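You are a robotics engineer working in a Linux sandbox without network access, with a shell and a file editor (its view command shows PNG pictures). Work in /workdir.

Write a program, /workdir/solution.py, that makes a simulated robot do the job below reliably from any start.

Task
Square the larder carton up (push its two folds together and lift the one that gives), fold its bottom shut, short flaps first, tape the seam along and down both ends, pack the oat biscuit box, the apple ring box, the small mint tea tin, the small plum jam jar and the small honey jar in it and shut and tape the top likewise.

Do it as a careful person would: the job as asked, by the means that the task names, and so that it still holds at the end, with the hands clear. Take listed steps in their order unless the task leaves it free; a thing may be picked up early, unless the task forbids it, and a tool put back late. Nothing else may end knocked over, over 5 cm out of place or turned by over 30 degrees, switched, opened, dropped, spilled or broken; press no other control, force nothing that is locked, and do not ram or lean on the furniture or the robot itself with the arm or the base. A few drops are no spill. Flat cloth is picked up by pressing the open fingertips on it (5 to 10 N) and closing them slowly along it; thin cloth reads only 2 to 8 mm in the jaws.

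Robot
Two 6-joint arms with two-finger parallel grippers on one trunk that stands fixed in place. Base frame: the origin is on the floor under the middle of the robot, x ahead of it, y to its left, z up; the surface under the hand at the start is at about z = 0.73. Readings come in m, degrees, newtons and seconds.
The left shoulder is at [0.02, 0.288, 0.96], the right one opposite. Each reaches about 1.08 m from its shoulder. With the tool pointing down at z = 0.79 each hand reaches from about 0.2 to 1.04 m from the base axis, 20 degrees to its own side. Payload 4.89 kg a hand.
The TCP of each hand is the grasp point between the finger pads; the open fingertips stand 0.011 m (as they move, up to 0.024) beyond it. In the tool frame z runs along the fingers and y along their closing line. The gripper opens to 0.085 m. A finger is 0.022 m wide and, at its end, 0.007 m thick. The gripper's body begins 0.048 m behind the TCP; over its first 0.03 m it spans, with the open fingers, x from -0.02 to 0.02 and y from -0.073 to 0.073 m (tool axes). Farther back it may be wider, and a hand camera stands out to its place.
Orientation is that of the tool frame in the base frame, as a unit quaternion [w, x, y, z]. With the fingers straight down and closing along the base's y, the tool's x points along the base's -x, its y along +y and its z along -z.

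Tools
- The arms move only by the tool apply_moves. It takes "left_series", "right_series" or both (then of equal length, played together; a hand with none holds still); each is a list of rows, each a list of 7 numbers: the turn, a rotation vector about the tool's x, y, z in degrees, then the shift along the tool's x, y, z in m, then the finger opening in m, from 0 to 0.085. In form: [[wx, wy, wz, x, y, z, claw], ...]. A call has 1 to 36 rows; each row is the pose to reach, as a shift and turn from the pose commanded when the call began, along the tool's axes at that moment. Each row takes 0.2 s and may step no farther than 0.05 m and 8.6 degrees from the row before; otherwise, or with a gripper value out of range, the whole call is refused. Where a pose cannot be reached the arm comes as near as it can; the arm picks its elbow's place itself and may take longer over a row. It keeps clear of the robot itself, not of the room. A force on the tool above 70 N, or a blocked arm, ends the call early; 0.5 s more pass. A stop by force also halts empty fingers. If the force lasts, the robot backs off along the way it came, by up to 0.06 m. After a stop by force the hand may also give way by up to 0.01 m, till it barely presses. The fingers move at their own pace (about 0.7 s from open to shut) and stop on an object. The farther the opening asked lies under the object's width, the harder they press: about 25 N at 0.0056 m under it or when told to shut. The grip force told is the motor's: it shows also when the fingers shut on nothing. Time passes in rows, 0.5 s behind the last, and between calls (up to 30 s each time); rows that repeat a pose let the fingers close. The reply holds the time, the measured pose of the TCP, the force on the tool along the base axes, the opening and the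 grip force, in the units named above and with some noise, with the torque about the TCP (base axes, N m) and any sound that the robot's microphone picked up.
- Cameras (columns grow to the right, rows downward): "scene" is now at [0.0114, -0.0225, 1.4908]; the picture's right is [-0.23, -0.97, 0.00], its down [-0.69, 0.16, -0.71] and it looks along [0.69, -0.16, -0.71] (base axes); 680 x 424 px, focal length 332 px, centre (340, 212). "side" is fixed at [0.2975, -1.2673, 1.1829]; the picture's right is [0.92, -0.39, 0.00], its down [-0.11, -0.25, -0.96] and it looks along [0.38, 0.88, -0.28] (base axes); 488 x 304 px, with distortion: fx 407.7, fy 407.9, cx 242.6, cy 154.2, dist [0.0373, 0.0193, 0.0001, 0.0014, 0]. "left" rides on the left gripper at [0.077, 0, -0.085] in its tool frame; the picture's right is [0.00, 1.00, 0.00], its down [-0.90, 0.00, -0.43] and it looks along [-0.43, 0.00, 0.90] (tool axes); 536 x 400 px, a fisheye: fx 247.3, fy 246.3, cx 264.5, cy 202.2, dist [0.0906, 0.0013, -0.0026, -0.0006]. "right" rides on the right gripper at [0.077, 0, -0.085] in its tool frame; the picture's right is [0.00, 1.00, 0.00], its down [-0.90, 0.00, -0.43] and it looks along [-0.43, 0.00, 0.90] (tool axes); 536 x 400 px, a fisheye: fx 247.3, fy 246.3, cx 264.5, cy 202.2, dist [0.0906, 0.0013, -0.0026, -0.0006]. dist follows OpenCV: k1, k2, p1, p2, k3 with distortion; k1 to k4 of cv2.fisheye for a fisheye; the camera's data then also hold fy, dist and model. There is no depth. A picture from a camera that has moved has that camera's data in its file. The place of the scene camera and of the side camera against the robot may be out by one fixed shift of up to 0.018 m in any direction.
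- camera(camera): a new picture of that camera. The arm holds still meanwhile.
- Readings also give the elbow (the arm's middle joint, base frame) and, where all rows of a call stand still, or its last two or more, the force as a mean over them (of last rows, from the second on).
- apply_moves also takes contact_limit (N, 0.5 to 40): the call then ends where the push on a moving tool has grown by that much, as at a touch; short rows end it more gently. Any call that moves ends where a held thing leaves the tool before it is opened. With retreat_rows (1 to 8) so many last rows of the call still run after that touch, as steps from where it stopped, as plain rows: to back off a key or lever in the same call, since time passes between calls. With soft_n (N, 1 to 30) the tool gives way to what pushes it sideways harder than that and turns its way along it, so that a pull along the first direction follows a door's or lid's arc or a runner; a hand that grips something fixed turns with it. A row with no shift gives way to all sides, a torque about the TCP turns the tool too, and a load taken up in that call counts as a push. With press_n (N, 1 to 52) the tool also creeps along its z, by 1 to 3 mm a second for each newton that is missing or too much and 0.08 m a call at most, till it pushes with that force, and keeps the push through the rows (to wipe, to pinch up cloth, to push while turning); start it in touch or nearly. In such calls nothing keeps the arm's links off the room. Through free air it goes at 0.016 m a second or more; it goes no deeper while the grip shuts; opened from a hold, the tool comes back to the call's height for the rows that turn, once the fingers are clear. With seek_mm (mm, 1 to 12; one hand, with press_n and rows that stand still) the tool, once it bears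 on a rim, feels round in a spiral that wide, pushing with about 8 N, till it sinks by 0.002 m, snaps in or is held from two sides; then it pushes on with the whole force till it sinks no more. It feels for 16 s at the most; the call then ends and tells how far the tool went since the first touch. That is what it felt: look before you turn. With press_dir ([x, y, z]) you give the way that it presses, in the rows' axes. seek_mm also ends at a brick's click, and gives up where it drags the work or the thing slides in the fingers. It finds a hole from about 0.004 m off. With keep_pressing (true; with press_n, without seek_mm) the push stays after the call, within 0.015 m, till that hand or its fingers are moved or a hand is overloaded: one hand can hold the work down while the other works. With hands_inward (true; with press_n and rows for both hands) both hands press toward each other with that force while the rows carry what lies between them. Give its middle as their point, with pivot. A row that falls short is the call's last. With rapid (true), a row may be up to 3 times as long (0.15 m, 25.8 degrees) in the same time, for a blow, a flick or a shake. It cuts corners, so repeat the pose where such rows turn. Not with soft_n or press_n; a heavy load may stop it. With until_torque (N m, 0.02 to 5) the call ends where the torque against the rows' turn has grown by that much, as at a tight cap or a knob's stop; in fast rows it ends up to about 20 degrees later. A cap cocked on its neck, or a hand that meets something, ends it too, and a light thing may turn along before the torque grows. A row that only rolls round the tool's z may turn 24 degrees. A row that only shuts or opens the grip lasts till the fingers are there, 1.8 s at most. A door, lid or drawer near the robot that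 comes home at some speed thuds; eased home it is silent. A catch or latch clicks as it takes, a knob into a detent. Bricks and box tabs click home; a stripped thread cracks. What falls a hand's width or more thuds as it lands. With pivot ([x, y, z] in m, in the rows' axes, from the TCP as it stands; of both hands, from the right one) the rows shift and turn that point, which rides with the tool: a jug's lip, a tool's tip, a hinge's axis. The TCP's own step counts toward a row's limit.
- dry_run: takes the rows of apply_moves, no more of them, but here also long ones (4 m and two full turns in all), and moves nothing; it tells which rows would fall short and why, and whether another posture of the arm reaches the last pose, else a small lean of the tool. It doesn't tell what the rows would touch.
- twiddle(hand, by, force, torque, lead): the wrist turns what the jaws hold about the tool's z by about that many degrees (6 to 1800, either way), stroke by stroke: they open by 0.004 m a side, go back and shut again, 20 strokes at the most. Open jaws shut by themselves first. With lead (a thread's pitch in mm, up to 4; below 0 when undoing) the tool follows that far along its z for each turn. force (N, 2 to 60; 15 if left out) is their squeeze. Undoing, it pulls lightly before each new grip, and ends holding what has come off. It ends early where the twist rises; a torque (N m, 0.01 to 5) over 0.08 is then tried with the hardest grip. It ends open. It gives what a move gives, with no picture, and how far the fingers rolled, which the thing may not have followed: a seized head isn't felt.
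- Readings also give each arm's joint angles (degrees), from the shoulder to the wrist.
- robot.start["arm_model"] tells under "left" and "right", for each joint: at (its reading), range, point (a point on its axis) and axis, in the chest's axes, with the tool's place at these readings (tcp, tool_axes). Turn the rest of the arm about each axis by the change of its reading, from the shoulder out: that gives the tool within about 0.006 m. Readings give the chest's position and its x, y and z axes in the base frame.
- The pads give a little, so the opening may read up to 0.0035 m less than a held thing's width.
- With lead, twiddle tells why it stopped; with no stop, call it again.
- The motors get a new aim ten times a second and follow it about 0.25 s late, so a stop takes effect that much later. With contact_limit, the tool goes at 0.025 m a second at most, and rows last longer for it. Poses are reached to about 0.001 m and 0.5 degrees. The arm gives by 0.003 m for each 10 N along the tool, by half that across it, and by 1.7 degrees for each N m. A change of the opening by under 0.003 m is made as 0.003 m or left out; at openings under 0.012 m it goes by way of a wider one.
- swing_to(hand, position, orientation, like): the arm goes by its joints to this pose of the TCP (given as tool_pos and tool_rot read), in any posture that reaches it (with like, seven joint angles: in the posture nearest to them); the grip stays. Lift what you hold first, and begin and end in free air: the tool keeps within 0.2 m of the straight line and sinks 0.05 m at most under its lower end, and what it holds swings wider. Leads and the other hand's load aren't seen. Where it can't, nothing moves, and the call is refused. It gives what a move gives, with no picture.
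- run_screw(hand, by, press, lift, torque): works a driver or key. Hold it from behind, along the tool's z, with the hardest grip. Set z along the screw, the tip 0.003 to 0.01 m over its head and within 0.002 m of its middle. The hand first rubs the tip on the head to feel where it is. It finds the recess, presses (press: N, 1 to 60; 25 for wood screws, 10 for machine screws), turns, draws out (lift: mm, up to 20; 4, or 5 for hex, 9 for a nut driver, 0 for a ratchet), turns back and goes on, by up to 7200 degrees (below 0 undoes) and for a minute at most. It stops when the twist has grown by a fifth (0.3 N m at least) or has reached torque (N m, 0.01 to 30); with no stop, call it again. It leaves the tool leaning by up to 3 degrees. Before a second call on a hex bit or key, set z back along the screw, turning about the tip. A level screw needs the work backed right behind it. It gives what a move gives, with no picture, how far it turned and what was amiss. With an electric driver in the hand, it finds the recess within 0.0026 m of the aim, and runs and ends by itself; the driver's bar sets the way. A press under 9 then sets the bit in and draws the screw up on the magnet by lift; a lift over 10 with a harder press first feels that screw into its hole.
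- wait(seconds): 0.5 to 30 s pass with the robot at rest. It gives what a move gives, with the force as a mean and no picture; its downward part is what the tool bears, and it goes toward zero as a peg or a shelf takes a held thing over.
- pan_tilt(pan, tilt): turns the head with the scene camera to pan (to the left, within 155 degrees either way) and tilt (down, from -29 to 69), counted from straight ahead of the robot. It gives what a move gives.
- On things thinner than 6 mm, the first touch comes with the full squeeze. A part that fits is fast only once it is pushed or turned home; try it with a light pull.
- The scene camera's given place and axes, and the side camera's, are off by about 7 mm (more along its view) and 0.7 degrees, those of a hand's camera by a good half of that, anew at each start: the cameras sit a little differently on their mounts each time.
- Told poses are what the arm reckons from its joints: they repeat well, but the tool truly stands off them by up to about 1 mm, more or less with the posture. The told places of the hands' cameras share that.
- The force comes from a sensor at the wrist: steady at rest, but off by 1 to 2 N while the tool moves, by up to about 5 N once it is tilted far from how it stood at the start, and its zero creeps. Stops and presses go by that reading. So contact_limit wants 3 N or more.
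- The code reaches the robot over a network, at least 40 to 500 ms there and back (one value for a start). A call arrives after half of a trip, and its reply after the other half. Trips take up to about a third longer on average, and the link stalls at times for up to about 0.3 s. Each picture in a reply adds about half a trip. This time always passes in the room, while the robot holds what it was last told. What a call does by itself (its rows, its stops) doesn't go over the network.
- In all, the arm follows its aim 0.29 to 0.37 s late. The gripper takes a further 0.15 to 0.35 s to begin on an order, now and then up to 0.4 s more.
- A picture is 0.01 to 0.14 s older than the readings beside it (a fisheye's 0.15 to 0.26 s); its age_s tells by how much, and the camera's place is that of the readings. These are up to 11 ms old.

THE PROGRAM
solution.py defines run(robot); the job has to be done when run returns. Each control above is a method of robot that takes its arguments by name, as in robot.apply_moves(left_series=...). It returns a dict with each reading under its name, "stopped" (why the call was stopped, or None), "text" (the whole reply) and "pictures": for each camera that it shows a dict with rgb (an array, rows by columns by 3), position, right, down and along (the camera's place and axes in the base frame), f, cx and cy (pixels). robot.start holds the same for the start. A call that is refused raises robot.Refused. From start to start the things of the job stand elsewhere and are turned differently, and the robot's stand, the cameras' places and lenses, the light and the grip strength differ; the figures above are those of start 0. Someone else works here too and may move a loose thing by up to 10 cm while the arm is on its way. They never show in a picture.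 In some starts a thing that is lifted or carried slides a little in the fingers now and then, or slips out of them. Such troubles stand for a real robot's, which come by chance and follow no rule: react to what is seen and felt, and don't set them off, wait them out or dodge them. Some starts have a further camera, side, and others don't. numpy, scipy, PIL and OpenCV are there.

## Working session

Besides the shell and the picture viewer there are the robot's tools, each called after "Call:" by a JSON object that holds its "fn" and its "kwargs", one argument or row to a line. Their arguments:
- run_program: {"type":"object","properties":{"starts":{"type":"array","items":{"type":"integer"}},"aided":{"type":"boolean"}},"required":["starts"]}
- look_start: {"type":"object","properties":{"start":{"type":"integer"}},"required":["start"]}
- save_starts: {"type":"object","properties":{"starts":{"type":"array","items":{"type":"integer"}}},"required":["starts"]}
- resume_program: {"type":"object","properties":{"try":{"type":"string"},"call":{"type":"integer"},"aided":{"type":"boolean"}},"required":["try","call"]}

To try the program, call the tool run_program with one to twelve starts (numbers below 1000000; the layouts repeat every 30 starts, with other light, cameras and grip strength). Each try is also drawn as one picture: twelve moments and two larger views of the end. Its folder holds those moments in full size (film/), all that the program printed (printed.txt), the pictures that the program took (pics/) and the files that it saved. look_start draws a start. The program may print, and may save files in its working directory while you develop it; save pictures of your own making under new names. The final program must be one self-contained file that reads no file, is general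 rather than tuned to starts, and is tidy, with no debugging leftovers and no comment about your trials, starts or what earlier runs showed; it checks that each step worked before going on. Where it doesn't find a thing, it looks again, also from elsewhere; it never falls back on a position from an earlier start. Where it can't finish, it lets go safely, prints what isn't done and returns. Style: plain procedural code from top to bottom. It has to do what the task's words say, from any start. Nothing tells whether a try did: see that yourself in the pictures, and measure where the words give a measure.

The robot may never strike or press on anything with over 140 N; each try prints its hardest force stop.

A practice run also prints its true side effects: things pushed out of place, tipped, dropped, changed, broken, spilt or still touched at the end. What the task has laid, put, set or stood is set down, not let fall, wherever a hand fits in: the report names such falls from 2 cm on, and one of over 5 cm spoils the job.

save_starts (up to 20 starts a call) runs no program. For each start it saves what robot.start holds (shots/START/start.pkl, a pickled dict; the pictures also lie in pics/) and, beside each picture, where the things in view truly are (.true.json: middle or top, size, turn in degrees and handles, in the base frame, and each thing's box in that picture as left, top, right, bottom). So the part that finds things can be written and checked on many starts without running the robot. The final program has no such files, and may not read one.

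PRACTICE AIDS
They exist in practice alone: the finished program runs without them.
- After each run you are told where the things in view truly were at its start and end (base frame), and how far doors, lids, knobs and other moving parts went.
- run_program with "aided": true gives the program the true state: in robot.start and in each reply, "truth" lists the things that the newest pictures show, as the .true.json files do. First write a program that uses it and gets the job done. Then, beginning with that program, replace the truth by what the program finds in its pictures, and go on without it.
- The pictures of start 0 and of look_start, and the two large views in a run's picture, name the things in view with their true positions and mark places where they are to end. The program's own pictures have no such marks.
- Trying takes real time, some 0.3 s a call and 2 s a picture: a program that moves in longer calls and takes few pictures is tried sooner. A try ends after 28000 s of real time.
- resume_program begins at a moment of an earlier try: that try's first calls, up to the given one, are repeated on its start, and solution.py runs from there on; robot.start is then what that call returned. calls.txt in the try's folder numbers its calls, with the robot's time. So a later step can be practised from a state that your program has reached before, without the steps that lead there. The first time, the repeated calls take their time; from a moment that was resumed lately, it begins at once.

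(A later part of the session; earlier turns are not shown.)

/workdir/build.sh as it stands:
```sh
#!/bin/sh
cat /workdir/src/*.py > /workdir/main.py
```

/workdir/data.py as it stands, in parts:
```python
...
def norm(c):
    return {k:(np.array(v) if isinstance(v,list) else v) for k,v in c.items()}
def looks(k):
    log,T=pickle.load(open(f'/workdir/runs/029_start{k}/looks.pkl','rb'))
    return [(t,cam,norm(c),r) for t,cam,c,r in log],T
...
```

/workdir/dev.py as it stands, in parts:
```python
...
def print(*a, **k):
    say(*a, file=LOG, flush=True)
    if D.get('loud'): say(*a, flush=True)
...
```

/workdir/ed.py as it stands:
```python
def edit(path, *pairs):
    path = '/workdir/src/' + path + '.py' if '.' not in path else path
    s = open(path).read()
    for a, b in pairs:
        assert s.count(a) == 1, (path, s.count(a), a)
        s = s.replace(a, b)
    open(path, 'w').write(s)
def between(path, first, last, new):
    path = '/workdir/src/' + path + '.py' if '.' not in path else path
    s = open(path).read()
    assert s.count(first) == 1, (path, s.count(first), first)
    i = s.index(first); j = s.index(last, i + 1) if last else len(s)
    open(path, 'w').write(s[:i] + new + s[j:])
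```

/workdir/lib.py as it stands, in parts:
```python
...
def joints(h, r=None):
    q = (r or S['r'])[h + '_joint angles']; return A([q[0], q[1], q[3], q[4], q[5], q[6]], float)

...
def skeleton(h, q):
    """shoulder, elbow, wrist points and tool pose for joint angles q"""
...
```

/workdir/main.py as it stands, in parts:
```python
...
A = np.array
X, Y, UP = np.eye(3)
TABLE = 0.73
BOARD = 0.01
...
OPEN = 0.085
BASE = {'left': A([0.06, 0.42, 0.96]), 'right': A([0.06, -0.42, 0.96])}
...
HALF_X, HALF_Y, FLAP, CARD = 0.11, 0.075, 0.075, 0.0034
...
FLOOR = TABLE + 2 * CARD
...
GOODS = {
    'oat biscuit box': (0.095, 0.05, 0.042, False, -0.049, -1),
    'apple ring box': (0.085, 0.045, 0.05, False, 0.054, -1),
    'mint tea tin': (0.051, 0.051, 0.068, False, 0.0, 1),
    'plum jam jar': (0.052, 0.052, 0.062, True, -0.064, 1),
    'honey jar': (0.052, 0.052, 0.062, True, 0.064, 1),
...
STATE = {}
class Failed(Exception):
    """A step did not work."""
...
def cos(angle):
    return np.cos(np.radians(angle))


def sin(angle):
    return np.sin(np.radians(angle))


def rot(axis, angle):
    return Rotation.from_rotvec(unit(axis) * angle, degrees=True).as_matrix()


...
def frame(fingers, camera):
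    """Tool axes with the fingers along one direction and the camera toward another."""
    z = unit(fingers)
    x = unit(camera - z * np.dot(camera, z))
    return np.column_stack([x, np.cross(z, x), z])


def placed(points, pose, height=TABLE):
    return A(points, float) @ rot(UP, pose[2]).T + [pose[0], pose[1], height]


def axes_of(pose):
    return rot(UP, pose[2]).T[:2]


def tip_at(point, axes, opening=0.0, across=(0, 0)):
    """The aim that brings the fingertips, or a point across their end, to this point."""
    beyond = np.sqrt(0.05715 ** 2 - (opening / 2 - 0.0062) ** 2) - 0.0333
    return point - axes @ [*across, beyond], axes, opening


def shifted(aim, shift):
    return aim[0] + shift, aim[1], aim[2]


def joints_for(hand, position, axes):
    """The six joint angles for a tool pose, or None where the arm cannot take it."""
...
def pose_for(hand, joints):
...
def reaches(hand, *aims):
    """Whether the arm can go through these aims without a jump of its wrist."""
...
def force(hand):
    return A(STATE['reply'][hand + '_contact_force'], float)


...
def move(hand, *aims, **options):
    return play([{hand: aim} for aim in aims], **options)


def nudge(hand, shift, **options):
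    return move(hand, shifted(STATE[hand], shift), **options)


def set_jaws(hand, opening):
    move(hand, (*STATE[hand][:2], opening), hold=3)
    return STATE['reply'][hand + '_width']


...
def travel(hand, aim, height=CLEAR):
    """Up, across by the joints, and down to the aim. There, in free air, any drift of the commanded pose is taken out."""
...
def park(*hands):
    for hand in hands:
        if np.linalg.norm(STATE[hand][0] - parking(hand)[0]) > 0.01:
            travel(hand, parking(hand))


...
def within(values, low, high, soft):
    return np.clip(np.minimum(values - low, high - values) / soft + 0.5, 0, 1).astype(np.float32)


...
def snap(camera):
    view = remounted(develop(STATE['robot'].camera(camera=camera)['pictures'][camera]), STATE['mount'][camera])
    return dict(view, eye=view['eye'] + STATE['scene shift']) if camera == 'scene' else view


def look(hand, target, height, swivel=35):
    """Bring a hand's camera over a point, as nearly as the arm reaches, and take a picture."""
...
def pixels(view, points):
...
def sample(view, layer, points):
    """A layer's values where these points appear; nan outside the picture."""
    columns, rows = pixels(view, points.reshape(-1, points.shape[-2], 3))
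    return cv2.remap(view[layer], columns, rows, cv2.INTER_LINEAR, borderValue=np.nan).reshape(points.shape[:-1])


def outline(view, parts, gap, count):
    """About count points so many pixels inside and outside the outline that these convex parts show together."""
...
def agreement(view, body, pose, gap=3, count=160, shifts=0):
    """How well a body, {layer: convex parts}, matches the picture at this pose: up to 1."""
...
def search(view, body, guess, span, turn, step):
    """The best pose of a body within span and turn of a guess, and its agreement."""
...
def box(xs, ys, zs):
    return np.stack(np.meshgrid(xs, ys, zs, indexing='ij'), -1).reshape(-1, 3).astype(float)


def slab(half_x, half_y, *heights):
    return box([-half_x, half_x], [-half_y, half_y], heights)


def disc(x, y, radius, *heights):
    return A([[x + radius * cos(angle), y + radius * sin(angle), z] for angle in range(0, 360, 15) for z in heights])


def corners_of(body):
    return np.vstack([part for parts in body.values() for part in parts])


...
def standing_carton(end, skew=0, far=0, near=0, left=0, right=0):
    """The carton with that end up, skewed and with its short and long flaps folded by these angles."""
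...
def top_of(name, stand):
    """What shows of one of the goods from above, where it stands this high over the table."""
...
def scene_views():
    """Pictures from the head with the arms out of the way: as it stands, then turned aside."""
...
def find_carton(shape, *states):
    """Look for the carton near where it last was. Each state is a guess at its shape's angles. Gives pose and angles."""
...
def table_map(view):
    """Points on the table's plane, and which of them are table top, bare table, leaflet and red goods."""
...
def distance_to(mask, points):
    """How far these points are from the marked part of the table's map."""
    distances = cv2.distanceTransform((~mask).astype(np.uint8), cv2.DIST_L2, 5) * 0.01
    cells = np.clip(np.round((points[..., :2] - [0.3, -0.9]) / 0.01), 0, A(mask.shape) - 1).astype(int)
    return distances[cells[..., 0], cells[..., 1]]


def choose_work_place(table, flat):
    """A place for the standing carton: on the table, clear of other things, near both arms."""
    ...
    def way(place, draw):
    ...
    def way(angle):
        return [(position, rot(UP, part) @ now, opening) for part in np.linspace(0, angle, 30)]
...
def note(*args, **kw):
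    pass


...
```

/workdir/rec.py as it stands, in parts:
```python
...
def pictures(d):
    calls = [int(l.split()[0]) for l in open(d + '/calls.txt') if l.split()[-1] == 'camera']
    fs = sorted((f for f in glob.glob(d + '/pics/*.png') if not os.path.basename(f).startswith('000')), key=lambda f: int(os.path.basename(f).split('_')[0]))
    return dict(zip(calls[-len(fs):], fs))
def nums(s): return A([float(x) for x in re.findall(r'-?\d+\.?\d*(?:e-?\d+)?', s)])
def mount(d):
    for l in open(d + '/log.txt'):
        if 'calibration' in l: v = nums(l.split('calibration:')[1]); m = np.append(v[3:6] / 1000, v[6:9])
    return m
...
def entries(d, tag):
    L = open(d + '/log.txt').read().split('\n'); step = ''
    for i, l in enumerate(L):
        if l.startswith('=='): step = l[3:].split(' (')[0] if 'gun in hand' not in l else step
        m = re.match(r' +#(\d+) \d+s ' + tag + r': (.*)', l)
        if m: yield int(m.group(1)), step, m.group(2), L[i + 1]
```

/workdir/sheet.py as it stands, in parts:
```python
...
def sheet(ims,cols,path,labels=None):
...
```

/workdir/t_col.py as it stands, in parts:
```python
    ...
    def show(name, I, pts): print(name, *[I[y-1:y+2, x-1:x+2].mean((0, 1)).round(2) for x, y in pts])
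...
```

View /tmp/v.png

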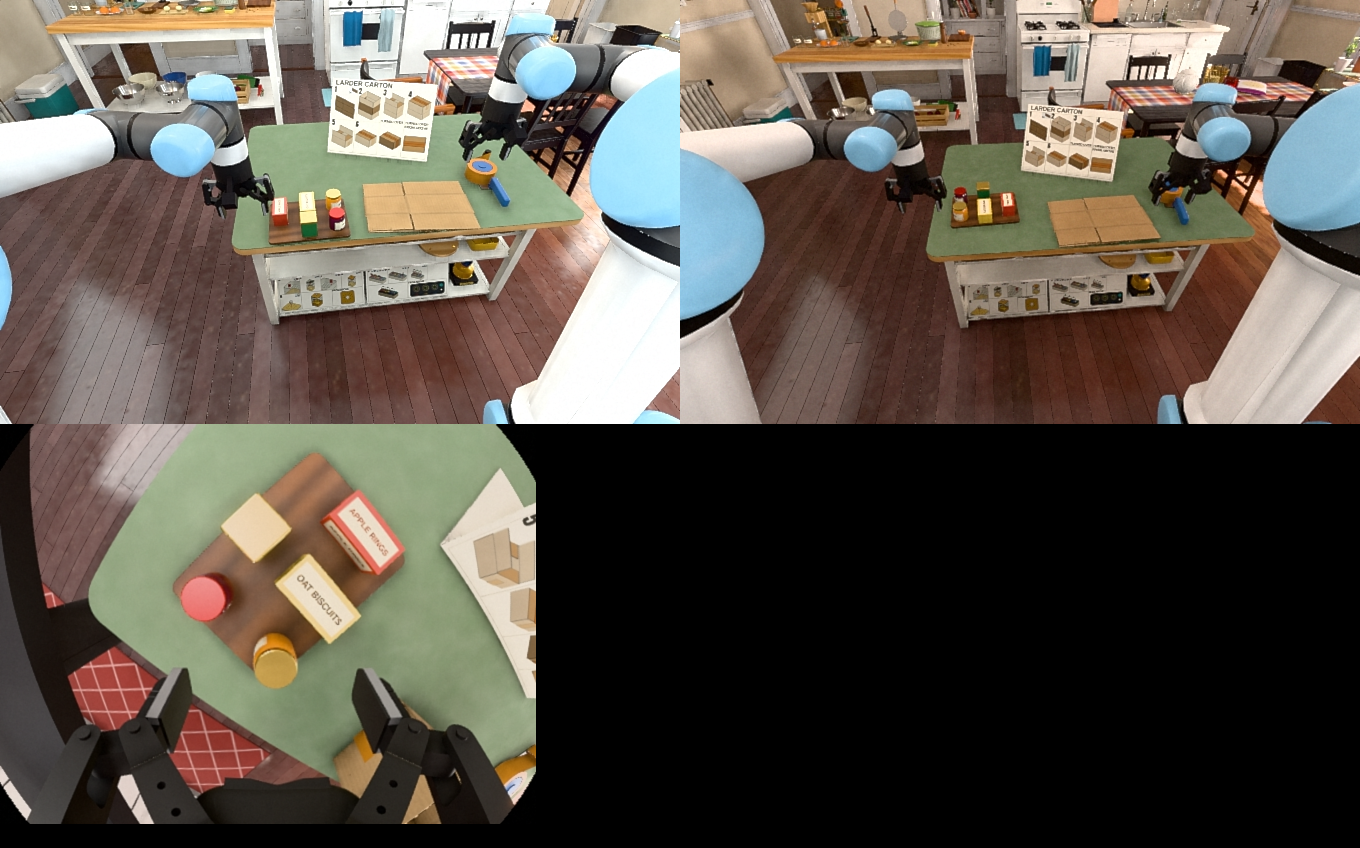

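```bash
cd /workdir; cp -r src src_057; python - <<'E'
from ed import edit, between
between('a_base', "# The goods: length, width", "STATE = {}", """# The goods in packing order, with their places in the carton: along the seam, and on which side of it.
PLACES = {'oat biscuit box': (-0.049, -1), 'apple ring box': (0.054, -1), 'mint tea tin': (0.0, 1),
          'plum jam jar': (-0.067, 1), 'honey jar': (0.067, 1)}

""")
between('a_base', "def pose_for(", "def reaches(", '''def skeleton(hand, joints):
    """The arm's bends from the elbow to the TCP, and the tool's axes."""
    side = np.sign(BASE[hand][1])
    out, across = rot(UP, -side * joints[0]).T[:2]
    lift, forearm = joints[1], joints[1] + joints[2]
    link = cos(forearm - joints[3]) * out - sin(forearm - joints[3]) * UP
    z = -side * cos(joints[4]) * across - sin(joints[4]) * np.cross(link, across)
    limbs = [0.425 * (sin(lift) * out + cos(lift) * UP), 0.392 * (sin(forearm) * out + cos(forearm) * UP),
             -side * 0.134 * across, 0.1 * link, 0.242 * z]
    return BASE[hand] + np.cumsum(limbs, axis=0), frame(z, rot(-side * z, joints[5]) @ -link)


''')
edit('a_base', ("""        position, axes = pose_for(hand, first + share * (last - first))
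""", """        (*_, position), axes = skeleton(hand, first + share * (last - first))
"""),
 ("""                STATE['put down'] = {}
                raise Failed('it slipped""", """                STATE['put down'], STATE['lost at'] = {}, STATE[next(iter(STATE['put down']))][0]
                raise Failed('it slipped"""))
edit('b_sight', ("""    lit = within(light, -1.7, 9, 0.4)
""", """    lit = within(light, -1.7, 9, 0.4)
    table = within(red, -0.2, 0.13, 0.06) * within(blue, -0.2, 0.13, 0.06) * lit
    wood = within(red, 0.08, 0.62, 0.06) * within(blue - 0.25 * light, -0.17, 0.17, 0.08) * within(light, -9, -0.05, 0.1)
"""), ("""        'table': within(red, -0.2, 0.13, 0.06) * within(blue, -0.2, 0.13, 0.06) * lit,
""", """        'table': table,
        'goods': np.clip(1 - table - wood, 0, 1),
"""))
between('b_sight', "def top_of(", None, '''def stance(name, size, turn, top=None, grip=None):
    """One way for one of the goods to stand, or to lie after a fall.

    It has a size, a turn either way that covers all its yaws, looks to know it by, and a height for the fingertips.
    """
    length, width, height = size
    if 'jar' not in name:
        body = slab(length / 2, width / 2, 0, height)
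    elif top:
        body = np.vstack([disc(0, 0, width / 2, 0, 0.045), disc(0, 0, 0.0235, height)])
    else:
        body = disc(0, 0, 0.025, -length / 2, length / 2) @ rot(Y, 90) + height / 2 * UP
    return {'name': name, 'size': A(size), 'turn': turn, 'looks': [top] * bool(top) + [{'goods': [body]}],
            'grip': grip or height - 0.018, 'aside': 0.022 if top else 0.036}


STANCES = [
    *[stance('apple ring box', (0.085, width, height), 90, {'red': [slab(0.0425, width / 2, height)], 'bright': [slab(0.0375, width / 2 - 0.0057, height)]})
      for width, height in ((0.045, 0.05), (0.05, 0.045))],
    stance('plum jam jar', (0.052, 0.052, 0.062), 0, {'red': [disc(0, 0, 0.0235, 0.062)]}),
    *[stance('oat biscuit box', (0.095, width, height), 90, {'bright': [slab(0.0475, width / 2, height)]})
      for width, height in ((0.05, 0.042), (0.042, 0.05))],
    stance('mint tea tin', (0.051, 0.051, 0.068), 45, {'bright': [slab(0.0241, 0.0241, 0.068)]}),
    stance('honey jar', (0.052, 0.052, 0.062), 0, {'bright': [disc(0, 0, 0.0235, 0.062)]}),
    stance('mint tea tin', (0.068, 0.051, 0.051), 90),
    *[stance(name, (0.062, 0.052, 0.052), 90, grip=0.019) for name in ('plum jam jar', 'honey jar')],
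]


def on_stand(looks, stand):
    return {layer: [part + stand * UP for part in parts] for layer, parts in looks.items()}


def match(view, thing, looks, near, span, turn):
    """The thing where these looks fit best: with its pose, the height of what it stands on, and the agreement."""
    pose, _ = search(view, on_stand(looks, BOARD / 2), near, span, turn, 0.004)
    ring = placed(disc(0, 0, thing['size'][0] / 2 + 0.012, 0), pose)
    stand = BOARD * (np.nansum(sample(view, 'table', ring)) < 0.55 * np.nansum(1 - sample(view, 'goods', ring)))
    pose, score = search(view, on_stand(looks, stand), pose, 0.008, min(turn, 4), 0.002)
    return dict(thing, pose=pose * [1, 1, turn > 0], stand=stand, score=score)


def blotted(view, points):
    """The view with the convex body of these points taken out of the goods' layers."""
    rim = cv2.convexHull(np.column_stack(pixels(view, outline(view, [points], 2, 40)[1])).astype(np.int32))
    return dict(view, **{layer: cv2.fillConvexPoly(view[layer].copy(), rim, float('nan')) for layer in ('red', 'bright', 'goods')})


def find_goods(view, names, near):
    """{name: thing}. Plain tops are taken first, then the best of all stances and looks. What is found is blotted out."""
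    found = {}
    for least, count in ((0.87, 1), (0.68, 4)):
        for name in dict.fromkeys(way['name'] for way in STANCES if way['name'] in names and way['name'] not in found):
            ways = [(way, looks) for way in STANCES if way['name'] == name for looks in way['looks']][:count]
            thing = max((match(view, way, looks, [*near[:2], 0], 0.22, way['turn']) for way, looks in ways), key=lambda t: t['score'])
            if thing['score'] > least:
                found[name] = thing
                view = blotted(view, placed(corners_of(thing['looks'][0]), thing['pose'], TABLE + thing['stand']))
    return found


''')
E
cat > src/f_pack.py <<'E'
# ---------------------------------------------------------------- packing

def over_carton(point):
    return np.all(np.abs((point[:2] - STATE['carton'][:2]) @ rot(UP, STATE['carton'][2])[:2, :2]) < [HALF_X, HALF_Y])


def look_at_goods(names):
    """Look for the first of these goods where it last was, then in widening rings. Notes all that show."""
    last = STATE['last seen'][names[0]] * [1, 1, 0]
    rings = [last + radius * rot(UP, angle) @ X for radius in (0.17, 0.36) for angle in range(0, 360, 60)]
    spots = [(last, 35), (last, -80)] + [(spot, 35) for spot in rings if distance_to(STATE['table']['top'], spot) < 0.02]
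    carton = placed(corners_of(standing_carton('top')), STATE['carton'])
    for count, (spot, swivel) in enumerate(spots):
        view = look('right', spot + (TABLE + 0.06) * UP, 0.26, swivel)
        seen = find_goods(blotted(view, carton), names, spot)
        note('goods', {n: (t['pose'], t['stand'], t['size'][2], t['score']) for n, t in seen.items()})
        STATE['goods'].update(seen)
        STATE['last seen'].update({name: thing['pose'] for name, thing in seen.items()})
        if names[0] in seen and (count or set(names) <= set(STATE['goods'])):
            return seen[names[0]]
    raise Failed(f'the {names[0]} is not to be seen')


def room(hand, aim, name):
    """The least gap from the hand and the arm to the carton, the leaflet and the goods but this one."""
    half = aim[2] / 2
    own = np.vstack([box([-0.011, 0.011], [-half - 0.009, half + 0.009], [0.015]), box([-0.012, 0.012], [-half - 0.031, half + 0.031], [-0.028]),
                     box([-0.018, 0.018], [-0.07, 0.07], [-0.08]), box([-0.058, 0.06, 0.1], [-0.018, 0.018], [-0.088, -0.115])])
    bends = np.vstack([skeleton(hand, joints_for(hand, *aim[:2]))[0][:-1], aim[0] - 0.135 * aim[1][:, 2]])
    points = np.vstack([aim[0] + own @ aim[1].T, *np.linspace(bends[:-1], bends[1:], 8)])
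    blocks = [(STATE['carton'], A([HALF_X + 0.008, HALF_Y + 0.008, 0.18]))]
    blocks += [(other['pose'], other['size'] * ([0.5, 0.5, 1] if other['turn'] else [0.45, 0.45, 1]) + other['stand'] * UP)
               for other in STATE['goods'].values() if other['name'] != name]
    gaps = [np.linalg.norm(np.maximum(np.abs((points - placed([0, 0, 0], pose)) @ rot(UP, pose[2])) - sizes, 0), axis=1) for pose, sizes in blocks]
    gaps.append(np.hypot(distance_to(STATE['table']['leaflet'], points), np.maximum(0, points[:, 2] - TABLE - 0.27)))
    return np.min(np.min(gaps, axis=0) - 0.04 * (np.arange(len(points)) >= len(own)))


def grasp_of(thing, yaw, lean, tilt=0, slack=0.02):
    """The aim to grip a thing: leaning about the jaws' closing line, tilted across it, the jaws so much wider than it."""
    ahead = rot(UP, thing['pose'][2] + yaw) @ X
    axes = rot(ahead, tilt) @ frame(-UP, ahead) @ rot(Y, -lean)
    tips = placed([0, 0, thing['stand'] + thing['grip'] - 3e-4 * abs(tilt)], thing['pose'])
    return tip_at(tips, axes, thing['size'][1])[0], axes, thing['size'][1] + slack


def grips(hand, thing, leans, tilts=(0,), slacks=(0.02, 0.008)):
    """Each grip that is in reach and has room, the roomiest and most upright first."""
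    ranked = []
    for grip in product(range(0, 360, 2 * thing['turn'] or 15), leans, tilts, slacks):
        aim = grasp_of(thing, *grip)
        if reaches(hand, aim, shifted(aim, 0.08 * UP)):
            gap = room(hand, aim, thing['name'])
            if gap > 0.25 * grip[3] - 0.001:
                awkward = 3e-4 * abs(grip[1]) + 1e-3 * abs(grip[2]) + 1e-5 * abs(joints_for(hand, *aim[:2])[5])
                ranked.append((awkward - min(gap, 0.015) - 2 * grip[3], grip))
    return [grip for _, grip in sorted(ranked)]


def packing_leans(name):
    """Leans about the jaws' closing line that keep the hand's body inside the end flaps."""
    return (12, 18, 24) if 'jar' in name else (-8, -13, -18)


def pick(hand, thing, grip):
    """Grip one of the goods after a last close look, boxes lightly. Gives its foot's place in the tool's axes."""
    name = thing['name']
    travel(hand, (*shifted(grasp_of(thing, *grip), 0.08 * UP)[:2], OPEN))
    view = snap(hand)
    seen = max((match(view, thing, looks, thing['pose'], 0.028, min(thing['turn'], 8)) for looks in thing['looks']), key=lambda t: t['score'])
    note('close look', name, seen['pose'], seen['pose'] - thing['pose'], seen['score'], seen['stand'], grip, view=view, body=on_stand(thing['looks'][0], seen['stand']))
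    if seen['score'] < 0.6 or np.linalg.norm(seen['pose'][:2] - thing['pose'][:2]) > 0.02:
        raise Failed(f'the {name} is no longer where it was')
    thing = seen if hand == 'right' else thing
    grasp = grasp_of(thing, *grip)
    move(hand, shifted(grasp, 0.035 * UP), step=0.02)
    if move(hand, grasp, step=0.005, touch=6):
        raise Failed(f'the fingers met something on the way to the {name}')
    asked = thing['size'][1] - (0.005 if 'box' in name else 0.008)
    width = set_jaws(hand, asked)
    note('grip', width, STATE['reply'][hand + '_grip_force'])
    if not asked + 0.001 < width < asked + 0.016:
        set_jaws(hand, grasp[2])
        raise Failed(f'the {name} is not in the jaws')
    STATE['put down'] = {hand: partial(set_down, hand, grasp)}
    nudge(hand, 0.08 * UP, step=0.015)
    return grasp[1].T @ (placed([0, 0, thing['stand']], thing['pose']) - grasp[0])


def let_go(hand):
    STATE['put down'] = {}
    set_jaws(hand, STATE['reply'][hand + '_width'] + 0.008)


def set_down(hand, aim):
    travel(hand, (aim[0] + 0.03 * UP, aim[1], STATE[hand][2]), max(1.0, STATE[hand][0][2]))
    if not nudge(hand, -0.048 * UP, step=0.002, touch=4):
        raise Failed('nothing was felt under what the hand holds')
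    let_go(hand)
    nudge(hand, 0.08 * UP, step=0.015)


def packing_aim(thing, foot, lean, up):
    """The aim with the thing this high over its place. Low down the hand tips toward the middle, to clear the long flaps."""
    pose = STATE['carton']
    ex = axes_of(pose)[0]
    x, side = PLACES[thing['name']]
    tilt = np.interp(up, [0.09, 0.17], [thing['aside'] * 600, 0])
    axes = rot(ex, tilt * side) @ frame(-UP, ex if x <= 0 else -ex) @ rot(Y, -lean)
    y = side * (thing['aside'] + thing['grip'] * sin(tilt))
    return placed([x, y, up + thing['size'][1] / 2 * sin(tilt)], pose, FLOOR) - axes @ foot, axes, STATE['right'][2]


def put_in_carton(thing, foot, lean):
    name, aim = thing['name'], partial(packing_aim, thing, foot, lean)
    travel('right', aim(0.19), aim(0.2)[0][2])
    if move('right', *map(aim, (0.17, 0.13, 0.09, 0.012)), step=0.006, touch=6) and STATE['right'][0][2] > aim(0.035)[0][2]:
        raise Failed(f'the {name} met something on the way into the carton')
    nudge('right', 0.003 * (PLACES[name][1] * axes_of(STATE['carton'])[1] + UP))
    touched = nudge('right', -0.025 * UP, step=0.002, touch=4)
    note('set', name, touched, STATE['right'][0] - aim(0)[0], force('right'))
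    if not touched or STATE['right'][0][2] > aim(0.03)[0][2]:
        raise Failed(f'the floor was not felt under the {name}')
    let_go('right')
    nudge('right', 0.025 * UP, step=0.005)
    move('right', *map(aim, (0.045, 0.09, 0.13, 0.17)), step=0.02)


def move_to_bare_table(thing, table):
    """Set one of the goods down where the right hand can take it for packing. Tells whether there was a way."""
    name, pose = thing['name'], thing['pose']
    foot = box([-1, 0, 1], [-1, 1], [0]) * thing['size'] / 2
    spots = table['grid'][::2, ::2].reshape(-1, 3)
    spots = spots[(distance_to(~table['bare'], spots) > 0.05) & (np.linalg.norm(spots - BASE['right'], axis=1) < 0.97)]
    places = [A([*spot[:2], pose[2] + turn]) for spot in sorted(spots, key=lambda s: np.linalg.norm(s[:2] - pose[:2])) for turn in (0, 45, -45, 90, -90)]
    places = [place for place in places if distance_to(~table['bare'], placed(foot, place)).min() > 0.027]
    for tilts, hand in product(((0,), (-20, 20)), ('left', 'right')):
        for grip, place in product(grips(hand, thing, range(-48, 49, 8), tilts)[:12], places[:1000]):
            there = dict(thing, pose=place, stand=0)
            aim = grasp_of(there, *grip[:2])
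            if reaches(hand, aim, shifted(aim, 0.1 * UP)) and room(hand, aim, name) > 0.015 and all(
                    grips('right', dict(there, pose=place + [0.01, 0.01, error]), packing_leans(name), slacks=[0.02]) for error in (-5, 5)):
                pick(hand, thing, grip)
                STATE['goods'][name], STATE['last seen'][name] = there, place
                set_down(hand, aim)
                park('left')
                return True
    return False


def make_way(thing):
    """Bring a thing within reach or, where others crowd it, move the nearest of them."""
    def distance(other):
        return np.linalg.norm(other['pose'][:2] - thing['pose'][:2])
    table = table_map(next(scene_views()))
    if not any(move_to_bare_table(other, table) for other in sorted(STATE['goods'].values(), key=distance) if distance(other) < 0.12):
        raise Failed(f'the {thing["name"]} cannot be gripped')


def pack(names):
    name = names[0]
    pose = find_carton(partial(standing_carton, 'top'))[0]
    if 'lost at' in STATE:
        STATE['last seen'][name] = STATE.pop('lost at')
        if over_carton(STATE['last seen'][name]):
            inside = find_goods(look('right', placed([0, 0, 0.06], pose), 0.33), PLACES, pose)
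            if name in inside and over_carton(inside[name]['pose']):
                del STATE['goods'][name]
                return
    for _ in range(4):
        thing = look_at_goods(names)
        for grip in grips('right', thing, packing_leans(name)):
            put_in_carton(thing, pick('right', thing, grip), grip[1])
            del STATE['goods'][name]
            return
        make_way(thing)
    raise Failed(f'the {name} cannot be gripped for packing')


E
python - <<'E'
from ed import edit
edit('g_run', ("""    table = table_map(snap('scene'))
    STATE['work'] = choose_work_place(table, STATE['carton'])
    red = table['grid'][table['red']]
    STATE['goods'] = red[np.linalg.norm(red - np.median(red, 0), axis=1) < 0.25].mean(0) * [1, 1, 0]
    note('survey', STATE['gun'], STATE['work'], STATE['goods'])
""", """    STATE['table'] = table = table_map(snap('scene'))
    STATE['work'] = choose_work_place(table, STATE['carton'])
    red = table['grid'][table['red']]
    if not len(red):
        raise Failed('the goods are not to be seen')
    STATE['last seen'] = dict.fromkeys(PLACES, min(red, key=lambda spot: np.linalg.norm(red - spot, axis=1).sum()))
    note('survey', STATE['gun'], STATE['work'], STATE['last seen']['honey jar'])
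"""), ("list(GOODS)[i:])) for i, name in enumerate(GOODS)]", "list(PLACES)[i:])) for i, name in enumerate(PLACES)]"),
 ("'push': 43, 'shoves': [],", "'push': 43, 'shoves': [], 'goods': {},"))
edit('e_tape', ("""        lean, bearing = choice
        point = placed([-0.055, 0.062,""", """        x, lean, bearing = choice
        point = placed([x, 0.062,"""), ("product((48, 56, 64), range(50, 15, -4))", "product((-0.055, -0.075, -0.095), (48, 56, 64), range(50, 15, -4))"),
 ("""    move('right', shifted(grasp, -0.04 * grasp[1][:, 2]), grasp, step=0.01, hold=2)
    width = set_jaws""", """    if move('right', shifted(grasp, -0.04 * grasp[1][:, 2]), grasp, step=0.005, hold=2, touch=10):
        raise Failed('the fingers met something on the way to the gun\\'s handle')
    width = set_jaws"""),
 ("""    STATE.setdefault('gun place', pose + STATE['gun offset'])
""", """    STATE.setdefault('gun place', pose + STATE['gun offset'])
"""))
E
./build.sh; python -c "import main"
```

```text
(no output)
```

```bash
cd /workdir; python - <<'E'
from ed import edit, between
edit('a_base', ("""                STATE['put down'], STATE['lost at'] = {}, STATE[next(iter(STATE['put down']))][0]
""", """                STATE['put down'] = {}
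"""))
edit('f_pack', ("partial(set_down, hand, grasp)}", "partial(set_down, hand, name, grasp)}"),
 ("""def let_go(hand):
    STATE['put down'] = {}
""", """def let_go(hand, name):
    STATE['put down'], STATE['last seen'][name] = {}, STATE[hand][0]
"""),
 ("def set_down(hand, aim):", "def set_down(hand, name, aim):"), ("""        raise Failed('nothing was felt under what the hand holds')
    let_go(hand)
""", """        raise Failed(f'nothing was felt under the {name}')
    let_go(hand, name)
"""), ("let_go('right')", "let_go('right', name)"), ("nudge('right', -0.025 * UP, step=0.002, touch=4)", "nudge('right', -0.033 * UP, step=0.002, touch=4)"),
 ("""                STATE['goods'][name], STATE['last seen'][name] = there, place
                set_down(hand, aim)
""", """                set_down(hand, name, aim)
                STATE['goods'][name] = there
"""))
between('f_pack', "def pack(names):", None, '''def fell_into_carton(name):
    """Whether a thing that was last over the carton is seen in it."""
    if not over_carton(STATE['last seen'][name]):
        return False
    inside = find_goods(look('right', placed([0, 0, 0.06], STATE['carton']), 0.33), PLACES, STATE['carton'])
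    return name in inside and over_carton(inside[name]['pose'])


def pack_first(names):
    for _ in range(4):
        thing = look_at_goods(names)
        for grip in grips('right', thing, packing_leans(names[0])):
            try:
                return put_in_carton(thing, pick('right', thing, grip), grip[1])
            finally:
                STATE['last seen'][names[0]] = STATE['right'][0]
        make_way(thing)
    raise Failed(f'the {names[0]} cannot be gripped for packing')


def pack(names):
    find_carton(partial(standing_carton, 'top'))
    if not fell_into_carton(names[0]):
        pack_first(names)
    del STATE['goods'][names[0]]


''')
E
./build.sh; cat > t_goods.py <<'E'
import sys, glob, re, json, time, pickle, numpy as np, rec, main as M
A = np.array
FULL = {n[:5]: n for n in M.PLACES}
def one(d):
    out = []
    P = rec.pictures(d); m = rec.mount(d)
    carton = None; ents = sorted([(n, 'c', s, t) for n, s, t, _ in rec.entries(d, 'carton')] + [(n, 'g', s, t) for n, s, t, _ in rec.entries(d, 'goods')])
    centre = rec.nums(next(rec.entries(d, 'survey'))[2])[6:9]
    for n, kind, step, text in ents:
        if kind == 'c': carton = rec.nums(text)[:3]; continue
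        names = list(M.PLACES); names = names[names.index(step[9:]):]
        old = {FULL[k]: rec.nums(v) for k, v in re.findall(r'([a-z ]{5}):\(\(([^)]*\)[^)]*)\)', text)}
        v = rec.view(P[n], m); t0 = time.process_time()
        new = M.find_goods(M.blotted(v, M.placed(M.corners_of(M.standing_carton('top')), carton)), names, centre)
        for name in names:
            o, t = old.get(name), new.get(name)
            if o is None and t is None: out.append(f'{d[5:]} #{n} {name[:5]} neither'); continue
            if o is None or t is None or np.linalg.norm(o[:2] - t['pose'][:2]) > 0.003 or t['score'] < 0.87 or o[3] != t['stand']:
                out.append(f"{d[5:]} #{n} {name[:5]} old {None if o is None else o.round(3).tolist()} new {t and (t['pose'].round(3).tolist(), float(t['stand']), t['size'][2].item(), round(float(t['score']), 2))}")
    return out
if __name__ == '__main__':
    from multiprocessing import Pool
    with Pool(2) as p:
        for o in p.imap(one, [d for d in sorted(glob.glob(sys.argv[1])) if 'goods:' in open(d + '/log.txt').read()]):
            for l in o: print(l, flush=True)
E
time OMP_NUM_THREADS=1 python t_goods.py 'runs/05[57]_start*' 2>&1 | cut -c1-170
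```

```text
055_start17 #179 apple old [0.828, 0.215, 32.5, 0.01, 0.85] new ([0.827, 0.215, 32.492], 0.01, 0.05, 0.86)
055_start17 #197 apple old [0.828, 0.214, 32.4, 0.01, 0.85] new ([0.828, 0.214, 32.365], 0.01, 0.05, 0.86)
055_start18 #209 apple old [0.716, 0.145, 68.9, 0.01, 0.86] new ([0.716, 0.145, 68.879], 0.01, 0.05, 0.87)
055_start24 #177 apple old [0.772, 0.13, 53.0, 0.01, 0.63] new None
055_start24 #195 apple old [0.772, 0.13, 53.2, 0.01, 0.77] new ([0.772, 0.13, 53.068], 0.01, 0.05, 0.77)
055_start25 #176 apple old [0.863, 0.175, -14.3, 0.01, 0.61] new None
055_start25 #194 apple old [0.863, 0.175, -14.4, 0.01, 0.62] new None
055_start26 #196 mint  old [1.0, 0.048, 2.0, 0.01, 1.0] new ([1.02, 0.048, 1.854], 0.01, 0.068, 1.0)
055_start26 #214 mint  old [1.0, 0.048, 2.2, 0.01, 1.0] new ([1.02, 0.048, 2.053], 0.01, 0.068, 1.0)
055_start26 #231 mint  old [1.0, 0.048, 1.9, 0.01, 1.0] new ([1.02, 0.048, 1.897], 0.01, 0.068, 1.0)
057_start11 #262 mint  old [0.723, 0.219, 16.6, 0.0, 0.7] new ([0.723, 0.219, 16.612], 0.0, 0.068, 0.7)
057_start11 #262 plum  old None new ([0.639, 0.143, -30.398], 0.0, 0.052, 0.72)
057_start11 #262 honey old [0.642, 0.14, 5.7, 0.0, 0.85] new None
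057_start11 #331 mint  old [0.722, 0.219, 16.7, 0.0, 0.63] new None
057_start11 #331 plum  old None new ([0.643, 0.145, -31.659], 0.0, 0.052, 0.69)
057_start11 #331 honey old [0.644, 0.142, -4.3, 0.0, 0.8] new None
057_start20 #199 honey old [0.932, 0.208, 4.7, 0.01, 0.72] new ([0.932, 0.208, 0.0], 0.01, 0.062, 0.71)
057_start20 #232 honey old [0.932, 0.208, 12.9, 0.01, 0.74] new ([0.932, 0.209, -0.0], 0.01, 0.062, 0.75)
057_start20 #249 honey old [0.932, 0.209, 3.0, 0.01, 0.75] new ([0.932, 0.209, -0.0], 0.01, 0.062, 0.79)
057_start20 #282 honey old [0.933, 0.208, 7.8, 0.01, 0.78] new ([0.932, 0.209, 0.0], 0.01, 0.062, 0.8)
057_start20 #315 honey old [0.932, 0.208, 2.2, 0.01, 0.73] new ([0.932, 0.208, -0.0], 0.01, 0.062, 0.79)
057_start21 #186 apple old [0.878, 0.362, 31.0, 0.01, 0.75] new ([0.878, 0.362, 31.166], 0.01, 0.05, 0.75)
057_start21 #186 honey old [0.994, 0.225, 5.3, 0.01, 0.85] new ([0.994, 0.225, 0.0], 0.01, 0.062, 0.85)
057_start21 #219 apple old [0.878, 0.362, 31.2, 0.01, 0.73] new ([0.878, 0.362, 31.125], 0.01, 0.05, 0.73)
057_start21 #219 honey old [0.994, 0.224, -1.2, 0.01, 0.85] new ([0.994, 0.225, 0.0], 0.01, 0.062, 0.86)
057_start21 #251 honey old [0.994, 0.224, -1.7, 0.01, 0.85] new ([0.994, 0.225, -0.0], 0.01, 0.062, 0.87)
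057_start21 #285 honey old [0.994, 0.224, -0.776, 0.01, 0.85] new ([0.994, 0.224, -0.0], 0.01, 0.062, 0.85)
057_start21 #318 honey old [0.994, 0.224, -0.189, 0.01, 0.84] new ([0.994, 0.224, 0.0], 0.01, 0.062, 0.86)
057_start23 #235 oat b neither
057_start23 #238 oat b old [0.733, 0.299, -89.0, 0.01, 0.61] new None
057_start23 #238 mint  old None new ([0.732, 0.273, -1.543], 0.01, 0.068, 0.97)
057_start23 #251 oat b neither
057_start23 #254 oat b old [0.732, 0.299, -89.5, 0.01, 0.63] new None
057_start23 #254 apple old [0.815, 0.359, -1.1, 0.01, 0.87] new ([0.815, 0.359, -1.02], 0.01, 0.05, 0.86)
057_start23 #254 mint  old None new ([0.732, 0.273, -1.199], 0.01, 0.068, 0.97)
057_start23 #267 oat b neither
057_start23 #270 oat b old [0.733, 0.299, -89.0, 0.01, 0.61] new None
057_start23 #270 mint  old None new ([0.732, 0.273, -1.373], 0.01, 0.068, 0.97)
057_start28 #248 honey old [0.515, 0.012, 2.0, 0.01, 0.63] new ([0.515, -0.008, 0.0], 0.01, 0.062, 0.9)
057_start28 #267 honey old [0.514, 0.01, 0.25, 0.01, 0.64] new ([0.515, -0.007, 0.0], 0.01, 0.062, 0.99)
057_start28 #284 honey old [0.515, 0.012, 1.4, 0.01, 0.62] new ([0.515, -0.007, 0.0], 0.01, 0.062, 0.97)
057_start28 #302 honey old [0.514, 0.01, 6.6, 0.01, 0.63] new ([0.515, -0.007, 0.0], 0.01, 0.062, 0.99)
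057_start28 #320 honey old [0.396, -0.104, 0.018, 0.01, 0.62] new ([0.515, -0.007, -0.0], 0.01, 0.062, 1.0)
057_start28 #331 honey old [0.515, 0.011, 2.1, 0.01, 0.63] new ([0.515, -0.007, 0.0], 0.01, 0.062, 1.0)
057_start3 #185 plum  old [1.0, 0.172, 6.4, 0.01, 1.0] new ([1.024, 0.172, 0.0], 0.01, 0.062, 1.0)
057_start3 #219 plum  old [1.0, 0.172, 6.4, 0.01, 1.0] new ([1.023, 0.172, 0.0], 0.01, 0.062, 1.0)
057_start3 #251 plum  old [1.0, 0.172, 5.2, 0.01, 1.0] new ([1.023, 0.172, 0.0], 0.01, 0.062, 1.0)
057_start3 #269 mint  old [0.95, -0.051, -8.0, 0.0, 0.79] new ([0.945, -0.061, -17.348], 0.0, 0.068, 0.76)
057_start3 #269 plum  old [1.0, 0.172, 4.0, 0.01, 1.0] new ([1.023, 0.172, 0.0], 0.01, 0.062, 1.0)
057_start3 #285 mint  old [0.942, -0.058, -12.6, 0.0, 0.74] new ([0.94, -0.075, 74.874], 0.0, 0.051, 0.91)
057_start3 #285 plum  old [1.0, 0.172, -0.595, 0.01, 1.0] new ([1.023, 0.172, 0.0], 0.01, 0.062, 1.0)
057_start3 #301 mint  old [0.942, -0.066, -11.5, 0.0, 0.75] new ([0.942, -0.066, -11.497], 0.0, 0.068, 0.75)
057_start3 #301 plum  old [1.0, 0.172, 5.3, 0.01, 1.0] new ([1.024, 0.172, 0.0], 0.01, 0.062, 1.0)
057_start7 #280 apple neither
057_start7 #298 apple neither
057_start7 #301 apple old [0.848, 0.091, 0.973, 0.01, 0.75] new ([0.848, 0.091, 1.042], 0.01, 0.05, 0.75)
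057_start7 #312 apple neither
057_start7 #312 honey old [0.876, -0.087, 1.4, 0.01, 0.85] new ([0.876, -0.087, 0.0], 0.01, 0.062, 0.85)
057_start7 #315 apple old [0.848, 0.092, -0.168, 0.01, 0.59] new None
057_start7 #315 honey old [0.877, -0.085, 2.3, 0.01, 0.84] new ([0.877, -0.085, 0.0], 0.01, 0.062, 0.84)
057_start7 #326 apple neither
057_start7 #329 apple old [0.848, 0.092, 0.389, 0.01, 0.61] new None
057_start7 #329 honey old [0.877, -0.085, 2.3, 0.01, 0.84] new ([0.877, -0.085, -0.0], 0.01, 0.062, 0.84)
real	4m3.050s
user	6m37.800s
sys	0m31.645s
```

```bash
cd /workdir; cat > t_lay.py <<'E'
import sys, numpy as np, rec, sheet, main as M
from PIL import Image
def crop(d, n, xy, layers, half=70):
    d = 'runs/' + d; v = rec.view(rec.pictures(d)[n], rec.mount(d))
    c, r = (int(a[0]) for a in M.pixels(v, np.array([[*xy, 0.78]])))
    ims = [v['rgb']] + [np.clip(v[l] * 255 if l != 'bright' else 128 + 60 * v[l], 0, 255).astype(np.uint8) for l in layers]
    return [Image.fromarray(i).convert('RGB').crop((c - half, r - half, c + half, r + half)).resize((200, 200)) for i in ims]
if __name__ == '__main__':
    ims = []
    for d, n, xy in (('055_start24', 177, (.772, .13)), ('055_start25', 176, (.863, .175)), ('057_start21', 186, (.878, .362)), ('057_start7', 315, (.848, .092)),
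                     ('057_start20', 199, (.932, .208)), ('057_start3', 301, (.94, -.085)), ('057_start11', 262, (.68, .18)), ('057_start7', 312, (.876, -.087))):
        ims += crop(d, n, xy, ('red', 'bright', 'goods'))
    sheet.sheet(ims, 8, '/tmp/v.png')
E
python t_lay.py
```

```text
(no output)
```

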